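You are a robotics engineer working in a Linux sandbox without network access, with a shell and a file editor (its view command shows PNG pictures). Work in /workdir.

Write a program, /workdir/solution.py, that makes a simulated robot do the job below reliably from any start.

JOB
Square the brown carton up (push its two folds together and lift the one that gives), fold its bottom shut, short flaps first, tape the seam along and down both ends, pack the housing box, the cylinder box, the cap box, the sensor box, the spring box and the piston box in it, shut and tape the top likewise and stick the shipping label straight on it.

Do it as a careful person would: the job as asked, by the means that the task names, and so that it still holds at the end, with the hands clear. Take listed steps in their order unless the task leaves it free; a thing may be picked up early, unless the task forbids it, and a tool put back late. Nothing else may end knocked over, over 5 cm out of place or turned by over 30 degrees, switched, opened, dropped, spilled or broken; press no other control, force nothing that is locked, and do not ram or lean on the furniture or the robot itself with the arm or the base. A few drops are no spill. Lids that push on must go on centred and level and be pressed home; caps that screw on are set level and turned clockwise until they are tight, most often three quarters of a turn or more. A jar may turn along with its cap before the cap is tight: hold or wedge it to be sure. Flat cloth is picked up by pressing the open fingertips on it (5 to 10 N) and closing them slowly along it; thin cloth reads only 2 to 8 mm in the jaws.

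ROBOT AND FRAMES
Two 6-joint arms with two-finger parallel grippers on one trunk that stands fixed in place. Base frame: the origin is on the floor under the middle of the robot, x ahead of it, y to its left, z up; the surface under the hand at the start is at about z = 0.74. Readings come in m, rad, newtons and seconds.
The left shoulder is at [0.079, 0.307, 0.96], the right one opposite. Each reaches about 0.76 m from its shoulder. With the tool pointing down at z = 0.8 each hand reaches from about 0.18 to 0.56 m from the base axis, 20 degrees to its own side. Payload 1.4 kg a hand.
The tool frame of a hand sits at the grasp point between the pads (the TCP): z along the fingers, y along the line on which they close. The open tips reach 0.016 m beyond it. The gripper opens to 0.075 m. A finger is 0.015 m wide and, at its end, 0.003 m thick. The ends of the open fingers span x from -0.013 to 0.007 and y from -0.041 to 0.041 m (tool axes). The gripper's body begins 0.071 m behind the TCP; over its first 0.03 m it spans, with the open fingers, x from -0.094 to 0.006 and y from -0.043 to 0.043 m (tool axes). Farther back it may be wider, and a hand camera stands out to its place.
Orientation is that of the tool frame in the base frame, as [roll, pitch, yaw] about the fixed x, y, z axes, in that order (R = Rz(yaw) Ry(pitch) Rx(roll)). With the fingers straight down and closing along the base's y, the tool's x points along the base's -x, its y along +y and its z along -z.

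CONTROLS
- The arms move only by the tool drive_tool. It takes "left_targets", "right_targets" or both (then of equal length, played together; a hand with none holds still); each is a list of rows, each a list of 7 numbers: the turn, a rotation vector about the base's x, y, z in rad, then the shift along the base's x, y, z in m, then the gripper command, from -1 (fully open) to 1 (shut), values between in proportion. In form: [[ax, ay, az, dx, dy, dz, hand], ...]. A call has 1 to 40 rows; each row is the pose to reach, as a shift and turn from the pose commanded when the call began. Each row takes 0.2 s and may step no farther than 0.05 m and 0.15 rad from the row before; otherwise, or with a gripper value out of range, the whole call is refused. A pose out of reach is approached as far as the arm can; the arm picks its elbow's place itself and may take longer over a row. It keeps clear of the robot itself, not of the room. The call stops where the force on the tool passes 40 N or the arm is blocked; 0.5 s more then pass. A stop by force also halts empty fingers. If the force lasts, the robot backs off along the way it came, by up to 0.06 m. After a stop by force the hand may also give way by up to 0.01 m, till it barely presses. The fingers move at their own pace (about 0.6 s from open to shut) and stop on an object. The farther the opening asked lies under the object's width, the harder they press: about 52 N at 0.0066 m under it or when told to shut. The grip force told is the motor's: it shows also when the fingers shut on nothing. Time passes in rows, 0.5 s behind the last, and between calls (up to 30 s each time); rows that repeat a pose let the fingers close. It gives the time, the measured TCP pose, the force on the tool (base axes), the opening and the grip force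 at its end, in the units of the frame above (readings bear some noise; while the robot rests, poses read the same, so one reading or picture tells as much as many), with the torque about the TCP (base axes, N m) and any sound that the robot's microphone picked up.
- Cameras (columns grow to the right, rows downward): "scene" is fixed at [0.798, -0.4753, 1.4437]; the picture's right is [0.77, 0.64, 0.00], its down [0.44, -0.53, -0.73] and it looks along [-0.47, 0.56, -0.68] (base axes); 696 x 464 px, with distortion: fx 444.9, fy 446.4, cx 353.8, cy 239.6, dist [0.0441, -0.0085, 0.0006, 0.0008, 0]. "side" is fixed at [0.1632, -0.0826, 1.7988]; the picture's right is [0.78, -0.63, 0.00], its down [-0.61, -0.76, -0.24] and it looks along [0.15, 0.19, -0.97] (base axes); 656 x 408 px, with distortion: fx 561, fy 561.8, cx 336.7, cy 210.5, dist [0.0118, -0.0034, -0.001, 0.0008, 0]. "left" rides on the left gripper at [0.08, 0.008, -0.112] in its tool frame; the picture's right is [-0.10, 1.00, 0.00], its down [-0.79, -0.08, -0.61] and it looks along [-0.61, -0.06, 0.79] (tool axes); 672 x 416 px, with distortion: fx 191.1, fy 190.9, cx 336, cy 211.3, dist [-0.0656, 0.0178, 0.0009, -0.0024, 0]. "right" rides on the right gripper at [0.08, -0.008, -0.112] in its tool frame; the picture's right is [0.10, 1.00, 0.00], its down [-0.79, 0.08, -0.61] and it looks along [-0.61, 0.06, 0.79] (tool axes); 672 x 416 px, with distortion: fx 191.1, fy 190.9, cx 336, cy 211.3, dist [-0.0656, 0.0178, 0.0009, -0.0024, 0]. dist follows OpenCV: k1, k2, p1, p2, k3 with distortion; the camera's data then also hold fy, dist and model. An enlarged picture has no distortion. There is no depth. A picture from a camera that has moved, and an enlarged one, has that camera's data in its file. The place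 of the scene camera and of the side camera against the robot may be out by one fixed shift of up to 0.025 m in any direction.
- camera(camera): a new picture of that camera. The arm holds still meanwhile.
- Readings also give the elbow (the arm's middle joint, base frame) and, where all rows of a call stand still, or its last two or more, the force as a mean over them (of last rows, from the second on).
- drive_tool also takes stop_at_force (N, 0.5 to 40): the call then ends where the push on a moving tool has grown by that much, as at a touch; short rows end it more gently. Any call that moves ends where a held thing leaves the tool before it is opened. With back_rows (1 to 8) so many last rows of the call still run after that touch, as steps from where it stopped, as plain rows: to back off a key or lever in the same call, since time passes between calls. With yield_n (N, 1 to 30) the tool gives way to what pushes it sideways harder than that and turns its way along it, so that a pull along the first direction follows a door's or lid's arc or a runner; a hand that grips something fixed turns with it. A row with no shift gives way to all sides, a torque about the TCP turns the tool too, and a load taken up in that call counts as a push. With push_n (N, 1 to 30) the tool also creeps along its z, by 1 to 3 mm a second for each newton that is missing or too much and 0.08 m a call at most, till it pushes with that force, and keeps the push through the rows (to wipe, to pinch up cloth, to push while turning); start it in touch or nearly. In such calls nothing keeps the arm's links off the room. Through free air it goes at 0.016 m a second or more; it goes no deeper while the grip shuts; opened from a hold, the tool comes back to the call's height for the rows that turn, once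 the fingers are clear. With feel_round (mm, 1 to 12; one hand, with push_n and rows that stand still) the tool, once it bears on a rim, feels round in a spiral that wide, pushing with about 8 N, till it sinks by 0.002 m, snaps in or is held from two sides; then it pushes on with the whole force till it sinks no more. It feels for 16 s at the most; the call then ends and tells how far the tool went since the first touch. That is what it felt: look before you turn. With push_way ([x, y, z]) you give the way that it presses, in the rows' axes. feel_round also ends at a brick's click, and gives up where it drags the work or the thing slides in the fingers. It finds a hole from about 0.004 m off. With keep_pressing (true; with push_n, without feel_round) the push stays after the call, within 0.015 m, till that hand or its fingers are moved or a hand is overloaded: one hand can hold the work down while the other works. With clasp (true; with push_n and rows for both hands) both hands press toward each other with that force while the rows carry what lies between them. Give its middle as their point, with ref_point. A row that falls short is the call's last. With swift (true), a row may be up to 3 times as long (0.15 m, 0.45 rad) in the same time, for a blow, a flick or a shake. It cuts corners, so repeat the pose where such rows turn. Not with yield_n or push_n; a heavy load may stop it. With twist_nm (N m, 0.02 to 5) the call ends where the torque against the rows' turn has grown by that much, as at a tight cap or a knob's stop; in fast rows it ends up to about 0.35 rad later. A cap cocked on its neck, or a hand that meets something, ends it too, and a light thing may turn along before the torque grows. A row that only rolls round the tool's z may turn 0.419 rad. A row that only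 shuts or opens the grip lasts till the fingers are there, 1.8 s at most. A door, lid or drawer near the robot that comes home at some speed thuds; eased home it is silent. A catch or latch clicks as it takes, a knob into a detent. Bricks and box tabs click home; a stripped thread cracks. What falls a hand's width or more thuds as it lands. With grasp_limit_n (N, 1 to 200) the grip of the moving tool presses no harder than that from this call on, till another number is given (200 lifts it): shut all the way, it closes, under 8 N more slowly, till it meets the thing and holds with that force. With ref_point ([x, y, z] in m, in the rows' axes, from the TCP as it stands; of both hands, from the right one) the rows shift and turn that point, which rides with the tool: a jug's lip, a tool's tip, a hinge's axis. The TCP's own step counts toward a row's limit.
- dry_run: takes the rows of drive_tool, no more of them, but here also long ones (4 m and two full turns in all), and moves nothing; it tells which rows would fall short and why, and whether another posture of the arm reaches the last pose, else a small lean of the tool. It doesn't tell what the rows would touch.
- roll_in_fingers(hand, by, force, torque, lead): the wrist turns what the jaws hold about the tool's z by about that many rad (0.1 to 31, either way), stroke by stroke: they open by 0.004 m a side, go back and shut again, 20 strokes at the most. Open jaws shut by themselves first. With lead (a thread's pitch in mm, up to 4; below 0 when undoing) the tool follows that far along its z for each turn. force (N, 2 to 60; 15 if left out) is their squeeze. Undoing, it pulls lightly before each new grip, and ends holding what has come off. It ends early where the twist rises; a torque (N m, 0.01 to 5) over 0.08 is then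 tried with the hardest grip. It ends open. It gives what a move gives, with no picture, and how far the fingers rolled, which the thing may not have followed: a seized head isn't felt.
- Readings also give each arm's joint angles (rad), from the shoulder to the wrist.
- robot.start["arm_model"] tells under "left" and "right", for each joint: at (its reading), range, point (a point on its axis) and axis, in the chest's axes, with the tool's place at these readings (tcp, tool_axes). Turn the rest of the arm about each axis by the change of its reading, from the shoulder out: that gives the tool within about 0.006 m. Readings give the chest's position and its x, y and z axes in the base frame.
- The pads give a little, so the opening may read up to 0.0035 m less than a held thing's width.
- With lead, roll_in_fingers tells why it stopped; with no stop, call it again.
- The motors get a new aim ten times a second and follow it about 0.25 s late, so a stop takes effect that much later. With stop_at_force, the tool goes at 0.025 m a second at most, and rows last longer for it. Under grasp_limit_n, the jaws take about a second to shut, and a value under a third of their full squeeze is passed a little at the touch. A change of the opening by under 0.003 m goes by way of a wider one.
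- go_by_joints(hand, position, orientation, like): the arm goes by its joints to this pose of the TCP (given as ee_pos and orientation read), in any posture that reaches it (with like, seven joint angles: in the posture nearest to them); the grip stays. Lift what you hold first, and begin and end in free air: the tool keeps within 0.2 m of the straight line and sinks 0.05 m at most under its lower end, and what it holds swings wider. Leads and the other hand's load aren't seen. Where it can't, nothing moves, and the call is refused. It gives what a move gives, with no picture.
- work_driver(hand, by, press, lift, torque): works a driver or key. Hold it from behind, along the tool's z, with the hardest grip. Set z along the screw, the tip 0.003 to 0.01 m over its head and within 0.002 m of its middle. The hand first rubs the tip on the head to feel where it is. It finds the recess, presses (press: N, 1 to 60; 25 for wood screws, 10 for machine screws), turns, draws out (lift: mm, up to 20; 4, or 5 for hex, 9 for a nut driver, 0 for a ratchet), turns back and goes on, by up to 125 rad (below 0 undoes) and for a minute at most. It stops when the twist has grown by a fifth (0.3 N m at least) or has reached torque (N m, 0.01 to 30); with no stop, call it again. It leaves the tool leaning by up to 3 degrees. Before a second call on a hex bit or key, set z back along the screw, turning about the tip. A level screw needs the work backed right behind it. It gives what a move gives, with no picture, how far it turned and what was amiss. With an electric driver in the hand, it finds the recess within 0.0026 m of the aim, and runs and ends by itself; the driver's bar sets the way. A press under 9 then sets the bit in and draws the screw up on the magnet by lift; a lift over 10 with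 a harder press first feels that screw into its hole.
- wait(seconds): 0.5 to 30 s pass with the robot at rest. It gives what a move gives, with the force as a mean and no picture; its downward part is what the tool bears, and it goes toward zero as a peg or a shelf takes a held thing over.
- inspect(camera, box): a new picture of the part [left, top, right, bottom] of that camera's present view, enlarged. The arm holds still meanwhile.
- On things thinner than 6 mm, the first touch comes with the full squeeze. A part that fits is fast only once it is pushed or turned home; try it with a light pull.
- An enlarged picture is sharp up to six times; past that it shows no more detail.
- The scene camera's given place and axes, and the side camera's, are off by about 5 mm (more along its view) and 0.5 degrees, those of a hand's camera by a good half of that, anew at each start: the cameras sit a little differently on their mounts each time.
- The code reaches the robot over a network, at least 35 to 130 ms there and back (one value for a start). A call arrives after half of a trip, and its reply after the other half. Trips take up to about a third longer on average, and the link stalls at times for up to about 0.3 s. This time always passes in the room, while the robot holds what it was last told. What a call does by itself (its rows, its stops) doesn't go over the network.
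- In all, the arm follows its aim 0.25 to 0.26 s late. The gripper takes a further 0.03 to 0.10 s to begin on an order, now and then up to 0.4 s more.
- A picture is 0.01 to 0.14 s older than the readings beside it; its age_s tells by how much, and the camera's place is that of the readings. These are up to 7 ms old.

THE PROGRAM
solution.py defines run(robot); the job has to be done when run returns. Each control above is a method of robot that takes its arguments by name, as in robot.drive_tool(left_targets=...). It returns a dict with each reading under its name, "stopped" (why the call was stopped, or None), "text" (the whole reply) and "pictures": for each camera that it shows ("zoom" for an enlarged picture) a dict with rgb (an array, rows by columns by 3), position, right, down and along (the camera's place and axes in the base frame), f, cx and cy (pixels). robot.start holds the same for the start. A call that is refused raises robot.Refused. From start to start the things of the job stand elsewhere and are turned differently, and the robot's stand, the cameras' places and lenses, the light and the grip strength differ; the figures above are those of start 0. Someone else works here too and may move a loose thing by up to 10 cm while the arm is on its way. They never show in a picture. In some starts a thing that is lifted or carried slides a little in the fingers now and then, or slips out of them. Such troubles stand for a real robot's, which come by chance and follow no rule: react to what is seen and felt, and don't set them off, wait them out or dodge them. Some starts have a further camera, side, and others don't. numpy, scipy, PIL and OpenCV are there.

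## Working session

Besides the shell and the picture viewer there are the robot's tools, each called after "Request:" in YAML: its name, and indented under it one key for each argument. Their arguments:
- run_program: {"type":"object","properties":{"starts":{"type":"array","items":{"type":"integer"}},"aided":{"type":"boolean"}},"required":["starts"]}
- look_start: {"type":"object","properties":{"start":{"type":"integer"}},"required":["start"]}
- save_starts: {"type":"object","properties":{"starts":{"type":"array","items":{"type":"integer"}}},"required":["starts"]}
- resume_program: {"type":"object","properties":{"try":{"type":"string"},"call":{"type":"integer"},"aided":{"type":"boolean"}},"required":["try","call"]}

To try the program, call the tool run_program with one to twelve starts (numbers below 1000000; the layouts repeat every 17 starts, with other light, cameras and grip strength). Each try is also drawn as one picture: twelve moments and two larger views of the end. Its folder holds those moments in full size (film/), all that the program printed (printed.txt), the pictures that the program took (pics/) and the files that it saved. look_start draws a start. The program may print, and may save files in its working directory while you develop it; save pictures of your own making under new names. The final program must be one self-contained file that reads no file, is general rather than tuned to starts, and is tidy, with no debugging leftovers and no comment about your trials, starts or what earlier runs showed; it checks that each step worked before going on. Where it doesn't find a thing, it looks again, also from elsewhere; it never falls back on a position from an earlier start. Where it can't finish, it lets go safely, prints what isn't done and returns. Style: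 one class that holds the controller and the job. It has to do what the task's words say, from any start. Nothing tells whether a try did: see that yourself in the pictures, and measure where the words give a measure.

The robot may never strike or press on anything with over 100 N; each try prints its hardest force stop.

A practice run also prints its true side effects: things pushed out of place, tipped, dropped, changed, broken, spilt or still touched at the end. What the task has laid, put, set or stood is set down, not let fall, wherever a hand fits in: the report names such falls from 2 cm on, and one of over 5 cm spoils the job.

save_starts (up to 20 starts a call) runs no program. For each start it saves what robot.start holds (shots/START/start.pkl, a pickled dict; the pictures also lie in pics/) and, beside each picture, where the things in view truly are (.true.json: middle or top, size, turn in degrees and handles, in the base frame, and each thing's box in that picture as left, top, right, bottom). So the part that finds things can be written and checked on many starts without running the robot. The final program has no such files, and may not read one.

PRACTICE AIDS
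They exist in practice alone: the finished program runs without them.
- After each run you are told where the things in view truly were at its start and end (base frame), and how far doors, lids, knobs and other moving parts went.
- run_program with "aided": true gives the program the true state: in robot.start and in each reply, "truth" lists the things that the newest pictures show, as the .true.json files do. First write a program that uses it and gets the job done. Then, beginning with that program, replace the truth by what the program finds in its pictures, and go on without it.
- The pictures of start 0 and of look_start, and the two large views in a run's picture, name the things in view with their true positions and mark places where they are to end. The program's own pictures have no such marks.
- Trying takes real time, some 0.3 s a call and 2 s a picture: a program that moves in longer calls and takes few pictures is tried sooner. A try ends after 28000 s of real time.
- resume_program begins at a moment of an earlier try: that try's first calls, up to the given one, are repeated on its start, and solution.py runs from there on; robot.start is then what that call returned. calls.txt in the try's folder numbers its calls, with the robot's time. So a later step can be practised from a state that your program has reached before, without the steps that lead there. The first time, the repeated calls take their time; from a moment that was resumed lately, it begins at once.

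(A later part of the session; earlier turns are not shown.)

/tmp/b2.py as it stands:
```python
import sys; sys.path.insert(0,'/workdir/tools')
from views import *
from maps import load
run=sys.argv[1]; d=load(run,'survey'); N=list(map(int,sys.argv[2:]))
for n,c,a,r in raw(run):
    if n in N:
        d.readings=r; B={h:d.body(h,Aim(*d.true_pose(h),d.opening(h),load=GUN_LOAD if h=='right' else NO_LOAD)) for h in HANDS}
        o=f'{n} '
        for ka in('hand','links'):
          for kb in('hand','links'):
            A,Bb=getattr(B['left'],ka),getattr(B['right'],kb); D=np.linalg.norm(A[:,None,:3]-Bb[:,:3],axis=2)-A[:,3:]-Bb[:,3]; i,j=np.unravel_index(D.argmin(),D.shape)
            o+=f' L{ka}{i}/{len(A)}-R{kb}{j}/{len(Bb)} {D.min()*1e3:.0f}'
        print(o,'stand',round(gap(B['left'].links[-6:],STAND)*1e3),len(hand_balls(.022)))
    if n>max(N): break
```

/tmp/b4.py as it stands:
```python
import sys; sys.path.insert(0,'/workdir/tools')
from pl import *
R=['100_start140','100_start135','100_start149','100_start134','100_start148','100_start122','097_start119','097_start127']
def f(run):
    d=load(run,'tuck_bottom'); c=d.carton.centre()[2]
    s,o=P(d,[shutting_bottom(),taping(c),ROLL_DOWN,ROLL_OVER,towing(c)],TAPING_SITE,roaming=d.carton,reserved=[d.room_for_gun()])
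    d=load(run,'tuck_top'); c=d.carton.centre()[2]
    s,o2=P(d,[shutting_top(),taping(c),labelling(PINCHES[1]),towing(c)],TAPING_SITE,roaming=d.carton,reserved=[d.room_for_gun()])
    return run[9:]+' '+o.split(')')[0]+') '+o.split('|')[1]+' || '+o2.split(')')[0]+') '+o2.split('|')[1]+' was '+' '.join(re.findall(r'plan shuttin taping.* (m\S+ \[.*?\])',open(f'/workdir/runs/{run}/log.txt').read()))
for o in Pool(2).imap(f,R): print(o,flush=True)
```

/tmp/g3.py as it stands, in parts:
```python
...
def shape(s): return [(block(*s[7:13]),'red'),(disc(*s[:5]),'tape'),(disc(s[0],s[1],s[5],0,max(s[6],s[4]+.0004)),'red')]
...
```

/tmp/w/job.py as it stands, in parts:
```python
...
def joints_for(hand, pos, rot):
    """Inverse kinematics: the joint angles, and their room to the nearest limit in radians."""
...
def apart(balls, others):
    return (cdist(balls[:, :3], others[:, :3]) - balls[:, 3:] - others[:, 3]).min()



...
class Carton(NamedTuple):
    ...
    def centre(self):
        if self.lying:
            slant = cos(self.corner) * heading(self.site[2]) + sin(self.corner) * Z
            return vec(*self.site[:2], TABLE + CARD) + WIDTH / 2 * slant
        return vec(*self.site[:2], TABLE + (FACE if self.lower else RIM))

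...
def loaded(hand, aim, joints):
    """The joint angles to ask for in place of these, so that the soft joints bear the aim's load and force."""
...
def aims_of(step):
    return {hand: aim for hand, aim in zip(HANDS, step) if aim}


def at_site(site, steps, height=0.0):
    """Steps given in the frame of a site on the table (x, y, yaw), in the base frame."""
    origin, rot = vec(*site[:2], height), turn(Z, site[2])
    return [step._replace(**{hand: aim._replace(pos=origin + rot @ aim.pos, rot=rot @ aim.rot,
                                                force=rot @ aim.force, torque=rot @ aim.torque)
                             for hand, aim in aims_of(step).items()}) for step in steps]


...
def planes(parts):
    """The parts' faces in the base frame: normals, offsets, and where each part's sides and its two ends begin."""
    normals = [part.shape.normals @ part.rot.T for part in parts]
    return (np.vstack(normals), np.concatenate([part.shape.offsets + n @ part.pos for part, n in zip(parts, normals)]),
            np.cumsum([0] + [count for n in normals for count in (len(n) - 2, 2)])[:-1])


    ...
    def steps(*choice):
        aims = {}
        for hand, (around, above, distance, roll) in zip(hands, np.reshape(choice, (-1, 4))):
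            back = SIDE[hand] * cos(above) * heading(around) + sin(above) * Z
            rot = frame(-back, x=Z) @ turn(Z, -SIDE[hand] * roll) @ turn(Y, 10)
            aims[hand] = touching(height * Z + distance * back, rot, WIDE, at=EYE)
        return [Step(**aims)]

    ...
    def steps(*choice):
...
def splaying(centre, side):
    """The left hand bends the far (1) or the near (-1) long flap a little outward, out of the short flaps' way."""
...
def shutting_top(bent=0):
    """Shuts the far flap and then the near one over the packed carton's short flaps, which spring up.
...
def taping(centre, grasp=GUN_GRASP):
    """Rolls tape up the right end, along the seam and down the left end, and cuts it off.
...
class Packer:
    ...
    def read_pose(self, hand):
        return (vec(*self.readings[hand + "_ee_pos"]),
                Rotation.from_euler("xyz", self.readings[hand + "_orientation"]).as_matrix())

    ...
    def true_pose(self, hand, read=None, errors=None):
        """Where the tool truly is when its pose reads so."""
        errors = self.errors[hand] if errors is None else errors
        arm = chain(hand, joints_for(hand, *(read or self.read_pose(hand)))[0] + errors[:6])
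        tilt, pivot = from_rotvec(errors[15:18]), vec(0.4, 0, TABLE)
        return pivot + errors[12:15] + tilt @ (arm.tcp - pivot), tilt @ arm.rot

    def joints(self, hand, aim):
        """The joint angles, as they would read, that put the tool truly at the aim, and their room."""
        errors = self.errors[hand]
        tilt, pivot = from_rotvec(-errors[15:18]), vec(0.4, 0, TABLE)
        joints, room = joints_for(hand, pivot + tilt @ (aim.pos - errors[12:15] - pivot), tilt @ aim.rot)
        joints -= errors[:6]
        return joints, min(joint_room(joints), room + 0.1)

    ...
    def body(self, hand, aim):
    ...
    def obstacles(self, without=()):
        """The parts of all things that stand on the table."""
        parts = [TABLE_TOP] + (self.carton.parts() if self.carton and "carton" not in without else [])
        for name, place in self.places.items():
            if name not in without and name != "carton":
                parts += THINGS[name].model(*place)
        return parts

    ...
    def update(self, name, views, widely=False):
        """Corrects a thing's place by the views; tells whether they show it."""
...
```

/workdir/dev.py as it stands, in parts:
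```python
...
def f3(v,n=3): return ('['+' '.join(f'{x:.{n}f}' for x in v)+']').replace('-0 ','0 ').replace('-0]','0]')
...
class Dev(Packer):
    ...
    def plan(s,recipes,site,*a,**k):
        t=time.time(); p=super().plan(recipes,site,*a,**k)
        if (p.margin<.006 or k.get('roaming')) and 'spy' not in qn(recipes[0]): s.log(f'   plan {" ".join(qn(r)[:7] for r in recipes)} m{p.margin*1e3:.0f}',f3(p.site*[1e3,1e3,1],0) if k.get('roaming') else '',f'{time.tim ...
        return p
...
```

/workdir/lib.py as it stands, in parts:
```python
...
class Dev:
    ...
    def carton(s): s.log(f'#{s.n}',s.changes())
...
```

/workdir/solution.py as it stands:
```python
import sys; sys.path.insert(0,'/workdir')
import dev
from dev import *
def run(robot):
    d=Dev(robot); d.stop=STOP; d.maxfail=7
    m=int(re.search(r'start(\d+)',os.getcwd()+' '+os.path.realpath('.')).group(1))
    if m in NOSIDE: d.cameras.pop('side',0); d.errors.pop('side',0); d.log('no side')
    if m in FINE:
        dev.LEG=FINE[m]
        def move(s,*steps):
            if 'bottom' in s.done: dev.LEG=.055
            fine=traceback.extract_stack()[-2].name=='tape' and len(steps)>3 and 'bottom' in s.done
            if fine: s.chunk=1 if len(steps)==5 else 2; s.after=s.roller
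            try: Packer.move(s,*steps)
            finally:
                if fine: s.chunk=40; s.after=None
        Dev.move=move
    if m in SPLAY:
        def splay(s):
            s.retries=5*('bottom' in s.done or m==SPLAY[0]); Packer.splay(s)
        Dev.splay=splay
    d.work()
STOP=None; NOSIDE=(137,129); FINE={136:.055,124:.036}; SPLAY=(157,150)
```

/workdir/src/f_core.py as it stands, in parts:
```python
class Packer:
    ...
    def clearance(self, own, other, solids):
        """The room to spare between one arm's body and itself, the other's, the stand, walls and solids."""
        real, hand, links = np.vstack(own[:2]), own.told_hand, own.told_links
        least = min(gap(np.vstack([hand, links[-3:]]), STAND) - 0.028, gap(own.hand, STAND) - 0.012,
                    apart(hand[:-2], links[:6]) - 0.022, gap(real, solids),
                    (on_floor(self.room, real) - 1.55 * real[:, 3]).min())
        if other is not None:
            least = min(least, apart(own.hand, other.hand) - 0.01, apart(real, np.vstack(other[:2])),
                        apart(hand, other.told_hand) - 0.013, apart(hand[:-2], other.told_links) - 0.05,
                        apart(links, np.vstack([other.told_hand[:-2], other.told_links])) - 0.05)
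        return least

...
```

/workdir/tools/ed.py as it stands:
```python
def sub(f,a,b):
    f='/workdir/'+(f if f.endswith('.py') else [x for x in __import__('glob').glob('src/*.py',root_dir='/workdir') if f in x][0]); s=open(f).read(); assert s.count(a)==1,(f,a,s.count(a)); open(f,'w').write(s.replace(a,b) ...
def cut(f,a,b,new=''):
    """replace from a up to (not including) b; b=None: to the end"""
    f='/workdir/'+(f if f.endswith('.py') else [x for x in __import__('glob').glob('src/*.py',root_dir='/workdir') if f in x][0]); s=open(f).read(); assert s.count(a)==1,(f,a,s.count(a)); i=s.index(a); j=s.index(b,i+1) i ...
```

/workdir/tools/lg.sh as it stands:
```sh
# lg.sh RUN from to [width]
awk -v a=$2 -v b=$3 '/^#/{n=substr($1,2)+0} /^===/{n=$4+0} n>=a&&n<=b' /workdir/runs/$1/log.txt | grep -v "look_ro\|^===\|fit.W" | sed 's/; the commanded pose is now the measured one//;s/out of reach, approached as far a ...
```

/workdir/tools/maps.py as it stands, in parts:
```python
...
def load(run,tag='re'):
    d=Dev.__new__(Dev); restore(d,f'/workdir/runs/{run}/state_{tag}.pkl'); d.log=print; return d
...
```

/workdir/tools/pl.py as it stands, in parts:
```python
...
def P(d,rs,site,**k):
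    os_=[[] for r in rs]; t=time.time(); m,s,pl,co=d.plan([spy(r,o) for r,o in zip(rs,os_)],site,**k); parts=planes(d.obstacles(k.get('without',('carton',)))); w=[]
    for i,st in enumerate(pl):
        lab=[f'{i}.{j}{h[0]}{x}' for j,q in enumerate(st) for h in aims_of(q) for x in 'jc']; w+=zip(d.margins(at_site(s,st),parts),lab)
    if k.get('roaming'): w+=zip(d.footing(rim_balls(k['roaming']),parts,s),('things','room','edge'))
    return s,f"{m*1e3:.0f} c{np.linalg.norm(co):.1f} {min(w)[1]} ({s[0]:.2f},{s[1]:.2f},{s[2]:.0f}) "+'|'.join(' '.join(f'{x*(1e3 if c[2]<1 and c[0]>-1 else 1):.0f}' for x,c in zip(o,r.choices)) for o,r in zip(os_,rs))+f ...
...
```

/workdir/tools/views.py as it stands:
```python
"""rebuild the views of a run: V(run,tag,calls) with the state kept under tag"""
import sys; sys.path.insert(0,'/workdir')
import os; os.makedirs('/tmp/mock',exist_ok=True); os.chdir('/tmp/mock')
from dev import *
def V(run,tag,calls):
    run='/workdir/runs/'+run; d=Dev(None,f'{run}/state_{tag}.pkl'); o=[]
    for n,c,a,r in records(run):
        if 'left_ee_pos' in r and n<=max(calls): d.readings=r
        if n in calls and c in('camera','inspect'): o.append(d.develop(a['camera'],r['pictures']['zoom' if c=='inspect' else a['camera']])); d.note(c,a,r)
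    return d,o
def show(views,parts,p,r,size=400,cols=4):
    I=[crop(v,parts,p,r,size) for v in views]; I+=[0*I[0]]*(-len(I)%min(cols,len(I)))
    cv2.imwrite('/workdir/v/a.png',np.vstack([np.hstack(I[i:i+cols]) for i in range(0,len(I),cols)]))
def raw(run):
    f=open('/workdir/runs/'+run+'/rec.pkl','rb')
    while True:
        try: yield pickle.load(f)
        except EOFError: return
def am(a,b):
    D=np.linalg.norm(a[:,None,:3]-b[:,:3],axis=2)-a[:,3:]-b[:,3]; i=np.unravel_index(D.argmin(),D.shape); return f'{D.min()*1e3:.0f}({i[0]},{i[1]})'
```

```bash
cd /tmp/w; cat /tmp/t2.py; cat > /tmp/b5.py <<'E'
import sys; sys.path.insert(0,'/workdir/tools')
from pl import *
from views import raw
d=load('100_start140','fail285'); c=d.carton.centre()[2]
print(P(d,[taping(c)],d.carton.site)[1])
st=at_site(d.carton.site,d.plan([taping(c)],d.carton.site).steps[0]); B={}
for h in HANDS: a=getattr(st[23],h); print(h,f3(d.joints(h,a)[0],2),f3(loaded(h,a,d.joints(h,a)[0]),2),f3(a.pos))
for n,c,a,r in raw('100_start140'):
    if n==264:
        d.readings=r
        for h in HANDS: print(h,r[h+'_joint angles'],f3(joints_for(h,*d.read_pose(h))[0],2),f3(d.true_pose(h)[0]))
        break
E
SRCDIR=/tmp/src_100 python3 /tmp/b5.py;  python3 /tmp/b5.py | head -3
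```

```text
import sys; sys.path.insert(0,'/workdir/tools')
from pl import *
from fake import dry
import cProfile,pstats
d=dry(sys.argv[1],sys.argv[2]); d.keep=lambda t:d.log(t,f'{time.process_time():.0f}'); d.stop=(sys.argv[3:] or [None])[0]
d.work()
print(' | '.join(l.strip()[:400] for l in open('log.txt') if not l.startswith(('#','==='))))
2 c2.8 0.21rc (0.39,-0.13,-51) -85 33 -2 -30 22 29 -54 200 4s
   plan taping. m2  4s
left [0.52 0.92 1.10 0.89 0.58 0.52] [0.52 1.00 1.15 0.94 0.82 0.46] [0.389 -0.068 0.918]
right [1.54 0.23 1.71 0.46 2.76 -0.08] [1.50 0.22 1.73 0.62 2.97 -0.23] [0.245 0.072 1.040]
left [0.483, 0.925, 0.0, 1.127, 0.96, 0.572, 0.742] [0.48 0.93 1.13 0.96 0.57 0.74] [0.389 -0.054 0.917]
right [1.543, 0.272, 0.0, 1.67, 0.508, 2.782, -0.084] [1.54 0.27 1.67 0.51 2.78 -0.08] [0.245 0.076 1.037]
3 c2.7 0.21rc (0.39,-0.13,-51) -85 33 -1 -31 22 27 -51 200 5s
   plan taping. m3  5s
left [0.51 0.90 1.16 0.81 0.54 0.57] [0.51 0.99 1.21 0.86 0.78 0.51] [0.390 -0.069 0.918]
```

```bash
cd /tmp/w; sed -i "s/load=GUN_LOAD if/load=holding(GUN_LOAD,GUN_GRASP,ZERO,np.eye(3)).load if/; s/'stand',round(gap(B\['left'\].links\[-6:\],STAND)\*1e3),len(hand_balls(.022))/f3(B['left'].links[-1]),f3(B['left'].hand[-1]),f3(B['left'].hand[42])/" /tmp/b2.py; python3 /tmp/b2.py 100_start140 175 176 178 261 264 265 266 267; grep -h "leant" /workdir/runs/09[47]*/log.txt /workdir/runs/100*/log.txt | sed 's/^\(#[0-9]* [a-z_]*\).*!!/\1/' | cut -c1-90 | sort | uniq -c | sort -k3 | awk '{print $3,$5,$6,$12}' | sort | uniq -c; ls /workdir/runs/100_start140/film
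```

```text
175  Lhand42/45-Rhand52/55 43 Lhand42/45-Rlinks19/20 267 Llinks7/20-Rhand43/55 40 Llinks6/20-Rlinks19/20 138 [0.494 0.053 1.000 0.035] [0.552 0.020 1.021 0.035] [0.347 0.051 0.977 0.019]
176  Lhand42/45-Rhand52/55 38 Lhand42/45-Rlinks19/20 259 Llinks7/20-Rhand43/55 35 Llinks6/20-Rlinks19/20 129 [0.494 0.053 1.000 0.035] [0.552 0.020 1.021 0.035] [0.347 0.051 0.977 0.019]
178  Lhand42/45-Rhand51/55 31 Lhand42/45-Rlinks19/20 249 Llinks7/20-Rhand43/55 31 Llinks5/20-Rlinks19/20 115 [0.494 0.053 1.000 0.035] [0.552 0.020 1.021 0.035] [0.347 0.051 0.977 0.019]
261  Lhand42/45-Rhand49/55 19 Lhand42/45-Rlinks19/20 246 Llinks7/20-Rhand43/55 33 Llinks6/20-Rlinks19/20 137 [0.488 0.078 0.986 0.035] [0.550 0.046 0.992 0.035] [0.346 0.049 1.020 0.019]
264  Lhand42/45-Rhand49/55 23 Lhand42/45-Rlinks19/20 249 Llinks7/20-Rhand43/55 33 Llinks5/20-Rlinks19/20 134 [0.490 0.074 0.985 0.035] [0.551 0.042 0.994 0.035] [0.347 0.045 1.015 0.019]
265  Lhand42/45-Rhand48/55 14 Lhand42/45-Rlinks19/20 245 Llinks7/20-Rhand43/55 28 Llinks6/20-Rlinks19/20 129 [0.486 0.075 0.985 0.035] [0.547 0.042 0.996 0.035] [0.343 0.046 1.014 0.019]
266  Lhand42/45-Rhand48/55 9 Lhand42/45-Rlinks19/20 240 Llinks7/20-Rhand43/55 28 Llinks6/20-Rlinks19/20 125 [0.482 0.074 0.984 0.035] [0.542 0.042 0.998 0.035] [0.338 0.045 1.011 0.019]
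267  Lhand42/45-Rhand49/55 9 Lhand42/45-Rlinks19/20 237 Llinks6/20-Rhand12/55 31 Llinks6/20-Rlinks19/20 123 [0.479 0.074 0.985 0.035] [0.539 0.042 1.000 0.035] [0.335 0.045 1.010 0.019]
      2 perform right forearm 10
      1 perform right forearm 14
      3 perform right forearm 15
      1 perform right forearm 16
      1 perform right forearm 18
      2 perform right forearm 20
      2 perform right forearm 21
      2 perform right forearm 24
      1 perform right forearm 5
      1 perform right forearm 6
      4 perform right forearm 7
      4 tape left forearm 5
      1 tape left forearm 6
      3 tape left forearm 7
      3 tape left forearm 8
      1 tape left forearm 9
      4 tape left upper to
00_0s.png
01_64s.png
02_112s.png
03_205s.png
04_315s.png
05_527s.png
06_737s.png
07_1081s.png
08_1272s.png
09_1570s.png
10_1853s.png
11_2229s.png
```

```bash
cd /workdir; grep -l "tape.*leant" runs/09[47]*/log.txt runs/100*/log.txt; grep "perform.*leant" runs/09[47]*/log.txt runs/100*/log.txt | sed 's/log.txt//; s/perform.*!!//' | cut -c5-100 | head -20; python3 -c "
import cv2,numpy as np
I=[cv2.imread('runs/100_start140/film/'+f) for f in ('06_737s.png','07_1081s.png','08_1272s.png')]; print(I[0].shape)
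h,w=I[0].shape[:2]
cv2.imwrite('v/a.png',np.hstack([cv2.resize(i[:int(h*.55),int(w*.3):int(w*.72)],None,fx=1.7,fy=1.7,interpolation=cv2.INTER_CUBIC) for i in I]))"
```

```text
runs/097_start143/log.txt
runs/100_start140/log.txt
/094_start103/:#381  the right forearm leant on something, up to 18 N
/094_start107/:#381  the right forearm leant on something, up to 7 N
/094_start108/:#452  the right forearm leant on something, up to 10 N
/094_start111/:#381  the right forearm leant on something, up to 15 N
/097_start119/:#431  the right forearm leant on something, up to 10 N
/097_start127/:#459  the right forearm leant on something, up to 15 N
/097_start128/:#330  the right forearm leant on something, up to 15 N
/097_start130/:#377  the right forearm leant on something, up to 21 N
/097_start131/:#380  the right forearm leant on something, up to 7 N
/097_start132/:#403  the right forearm leant on something, up to 7 N
/097_start143/:#470  the right forearm leant on something, up to 24 N
/097_start143/:#471  the right forearm leant on something, up to 21 N
/100_start122/:#386  the right forearm leant on something, up to 16 N
/100_start134/:#590  the right forearm leant on something, up to 14 N
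/100_start135/:#389  the right forearm leant on something, up to 7 N
/100_start140/:#601  the right forearm leant on something, up to 24 N
/100_start140/:#602  the right forearm leant on something, up to 20 N
/100_start145/:#338  the right forearm leant on something, up to 20 N
/100_start148/:#376  the right forearm leant on something, up to 5 N
/100_start149/:#452  the right forearm leant on something, up to 6 N
(400, 640, 3)
```

View /workdir/v/a.png

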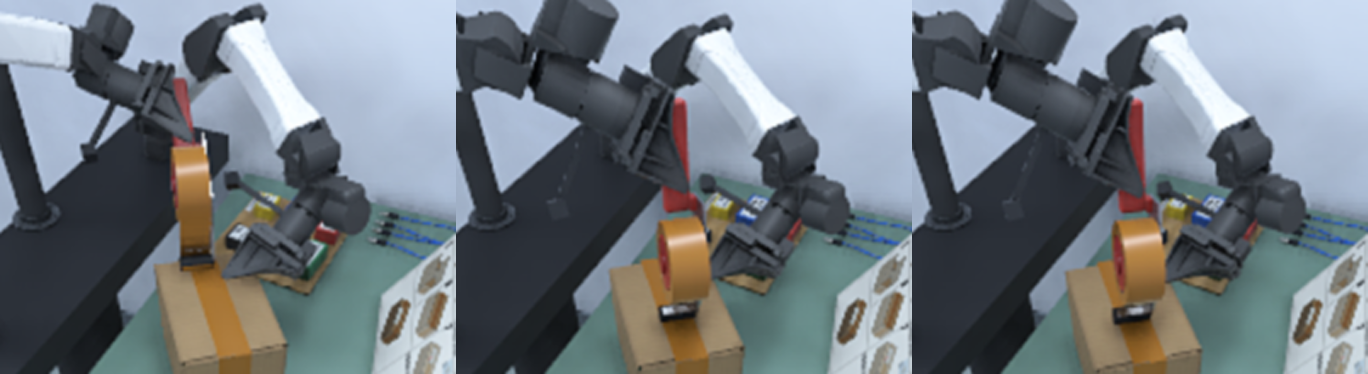

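```bash
cd /workdir; sh tools/lg.sh 100_start140 596 606 200 | grep -v fit; sh tools/lg.sh 100_start145 334 341 200 | grep -v fit; grep "leant" runs/093*/log.txt | cut -c1-200; cd /tmp/w; cat > /tmp/b5.py <<'E'
import sys; sys.path.insert(0,'/workdir/tools')
from pl import *
d=load('100_start145','seal-top'); d.carton=d.carton._replace(upper=(65,0,65,0))
st=at_site(d.carton.site,d.plan([shutting_top()],d.carton.site).steps[0]); B={}
for i,s in enumerate(st):
    B.update({h:d.body(h,a) for h,a in aims_of(s).items()}); R=np.vstack([B['right'].links[9:],B['right'].hand[-2:]]); L=np.vstack(B['left'][:2])
    D=cdist(R[:,:3],L[:,:3])-R[:,3:]-L[:,3]
    print(i,round(D.min()*1e3),np.unravel_index(D.argmin(),D.shape)[0],'stand',round(gap(R,STAND)*1e3),'sol',round(gap(R,planes(d.obstacles()))*1e3),f3(R[[-5,-3,-1],2],2),end=' | ')
E
python3 /tmp/b5.py
```

```text
#599 perform Le[1 3 -2] Re[0 -2 -8]F[0 1 5] op0.4 ltf=106
#600 perform Le[-1 3 -3] op2.8 Re[0 -2 -8]F[0 1 5] op0.4 
#601 perform Le[6 10 2]F[1 4 9] op8.2 Re[6 0 -7]F[8 3 8] op0.4 carton[484 -33 787 -42 90] ktf=-4 ftf=24 !! the right forearm leant on something, up to 24 N
#602 perform L Re[-4 -3 -10] op0.4 carton[482 -36 787 -43 90] ftf=47 ltf=88 rtf=86 ktf=-1 !! the right forearm leant on something, up to 20 N
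#603 perform Le[-4 3 -8]F[-2 0 18] Re[-5 -2 -9] op0.4 piston[450 -72 790 134 8] ltf=90 ftf=90 rtf=90
#604 perform Le[-5 2 -8]F[-2 1 18] Re[10 3 0]F[-3 -1 8] op0.4 ktf=64
#605 perform Le[-3 4 -8]F[-2 1 19] Re[9 3 -5]F[0 1 9] op0.4 ktf=90
#606 perform Le[-4 4 -7]F[-2 1 16] Re[9 1 -5]F[3 1 10] op0.4 
#336 perform L Re[0 -3 -10] ltf=107
#337 perform L op2.6 Re[0 -3 -10] 
#338 perform Le[-1 3 -1] op2.7 Re[1 -3 -10] carton[479 -20 788 -40 90] ktf=-5 ftf=37 !! the right forearm leant on something, up to 20 N
#339 perform L Re[-3 -4 -11] ftf=49 ltf=88 rtf=85 ktf=-2
#340 perform Le[-6 4 -8]F[1 -1 18] Re[-7 -3 -12] carton[479 -24 787 -42 90] ftf=90 rtf=90
#341 perform Le[-8 2 -8]F[2 0 18] Re[13 2 1]F[-4 -1 6] ktf=59
#405 perform Le[0 3 -3]F[-1 1 5] op2.9 Re[0 -3 -8]F[0 0 5] carton[481 -19 787 -41 90] ktf=-7 ftf=39 !! the right forearm leant on something, up to 7 N
0 184 10 stand 307 sol 107 [1.12 1.05 1.04] | 1 171 10 stand 296 sol 46 [1.06 0.99 0.97] | 2 157 10 stand 288 sol 17 [1.02 0.95 0.92] | 3 165 11 stand 288 sol 17 [1.02 0.95 0.92] | 4 158 10 stand 288 sol 17 [1.02 0.95 0.92] | 5 152 10 stand 288 sol 17 [1.02 0.95 0.92] | 6 182 10 stand 307 sol 107 [1.12 1.05 1.04] | 7 204 10 stand 307 sol 104 [1.11 1.04 1.07] | 8 208 10 stand 305 sol 74 [1.08 1.01 1.02] | 9 208 10 stand 305 sol 74 [1.08 1.01 1.02] | 10 205 10 stand 305 sol 74 [1.08 1.01 1.02] | 11 194 10 stand 305 sol 74 [1.08 1.01 1.02] | 12 106 9 stand 305 sol 74 [1.08 1.01 1.02] | 13 109 9 stand 305 sol 62 [1.07 1.00 1.01] | 14 113 8 stand 301 sol 42 [1.05 0.98 0.99] | 15 113 8 stand 297 sol 23 [1.03 0.96 0.97] | 16 115 10 stand 297 sol 23 [1.03 0.96 0.97] | 17 115 10 stand 297 sol 23 [1.03 0.96 0.97] | 18 122 11 stand 303 sol 113 [1.12 1.06 1.08] | 19 176 12 stand 297 sol 146 [1.16 1.09 1.09] | 20 170 11 stand 281 sol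 105 [1.12 1.04 1.04] | 21 155 12 stand 296 sol 110 [1.12 1.05 1.05] | 22 140 12 stand 307 sol 108 [1.12 1.05 1.05] | 23 124 11 stand 309 sol 94 [1.11 1.04 1.04] | 24 112 10 stand 306 sol 71 [1.09 1.01 1.02] | 25 108 10 stand 301 sol 53 [1.07 1.00 1.00] | 26 88 10 stand 301 sol 53 [1.07 1.00 1.00] | 27 76 8 stand 301 sol 53 [1.07 1.00 1.00] | 28 76 8 stand 301 sol 53 [1.07 1.00 1.00] | 29 112 10 stand 298 sol 150 [1.17 1.09 1.09] | 
```

```bash
cd /workdir; cat > /tmp/e.py <<'E'
import sys; sys.path.insert(0,'/workdir/tools')
from ed import *
sub('f_core','''apart(own.hand, other.hand) - 0.01, apart(real, np.vstack(other[:2])),
''','''apart(real, np.vstack(other[:2])) - 0.01,
                        *(apart(one.hand, two.links[5:10]) - 0.045 for one, two in ((own, other), (other, own))),
''')
E
python3 /tmp/e.py; sed -i 's/^d.work()/d.miss=lambda *a:np.zeros(3); d.work()/' /tmp/t2.py; cd /tmp/w; timeout 570 python3 /tmp/b4.py
```

```text
140 7 c1.6 1.1lj (0.42,-0.11,-48) -85 33 4 -34 21 36 -56 183 || 5 c2.5 1.1lj (0.43,-0.08,-44) -85 34 5 -29 19 36 -55 181 was m6 [412 -118 -51] m5 [425 -98 -46]
135 5 c2.9 1.20rc (0.41,-0.06,-44) -76 35 6 -40 22 39 -55 185 || -8 c6.7 1.24rc (0.41,-0.07,-44) -83 34 6 -42 22 37 -56 189 was m5 [406 -60 -44] m-8 [412 -66 -44] m-8 [413 -63 -43]
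149 -2 c7.9 1.21rc (0.41,-0.00,-39) -77 34 6 -50 22 30 -56 240 || 4 c2.0 0.12lc (0.43,-0.00,-34) -84 33 5 -39 22 9 -55 238 was m-1 [410 0 -39] m5 [433 -3 -35] m2 [427 16 -34]
134 7 c2.0 1.10lc (0.40,-0.12,-50) -84 33 6 -41 22 25 -56 223 || 6 c1.9 1.10lc (0.43,-0.08,-44) -85 33 6 -33 21 37 -55 182 was m8 [394 -117 -51] m8 [412 -92 -47] m6 [430 -76 -44]
148 -2 c6.9 1.21rc (0.41,-0.00,-40) -74 35 6 -43 22 45 -56 176 || 4 c2.2 0.1rj (0.43,-0.00,-36) -83 33 6 -35 22 36 -56 184 was m1 [404 -1 -40] m4 [432 -4 -36]
122 7 c2.2 3.0lj (0.42,-0.06,-43) -83 33 6 -44 22 25 -56 236 || 7 c1.5 0.1rj (0.43,-0.07,-42) -85 32 6 -21 17 23 -50 199 was m7 [415 -56 -44] m8 [432 -73 -42]
119 4 c2.7 1.20rc (0.39,-0.10,-51) -78 34 6 -39 22 39 -55 182 || 4 c2.0 1.24rc (0.42,-0.07,-46) -85 32 6 -34 22 39 -56 181 was m4 [389 -99 -51] m5 [425 -68 -46]
127 8 c1.5 1.20rc (0.40,-0.12,-51) -85 29 6 -39 22 24 -56 233 || 7 c1.5 1.10lc (0.43,-0.11,-48) -85 29 5 -11 16 25 -54 199 was m7 [382 -138 -54] m8 [429 -93 -46]
```

```bash
cd /tmp/w; python3 /tmp/t2.py 085_start73 survey lay_down 2>&1 | tail -3 | cut -c1-700; cat > /tmp/b5.py <<'E'
import sys; sys.path.insert(0,'/workdir/tools')
from pl import *
for run,tag in(('100_start133','fail470'),('100_start133','tuck_bottom'),('100_start140','tuck_top')):
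    d=load(run,tag)
    for s in(1,-1): print(P(d,[splaying(d.carton.centre()[2],s)],d.carton.site)[1])
E
python3 /tmp/b5.py; cd /workdir; cp -r src /tmp/src_101; tail -1 solution.py
```

```text
Trouble: the carton did not open
touch left -21.7 | touch right -17.9 | FAIL square_up RuntimeError('the carton did not open') square_up:1967 | fail50 3 | recover55 4 | plan tucking pinchin danglin m9 [401 14 -93] 7s | stand_up 12 | plan tucking pinchin towing. m9 [390 -8 -94] 10s | tuck_bottom 24 | plan shuttin taping. rolling rolling towing. m7 [409 -110 -49] 50s | seal-bottom 84 | STOPPED
12 c0.1 0.3lj (0.37,0.04,-88) -20 20 0s
28 c0.0 0.0lj (0.37,0.04,-88) -20 10 0s
12 c0.4 0.3lj (0.39,-0.01,-92) -6 46 0s
12 c0.1 0.0lj (0.39,-0.01,-92) -8 22 0s
12 c0.1 0.0lj (0.35,-0.05,-69) -19 16 0s
17 c0.0 0.0lj (0.35,-0.05,-69) -20 10 0s
STOP=None; NOSIDE=(137,129); FINE={136:.055,124:.036}; SPLAY=(157,150)
```

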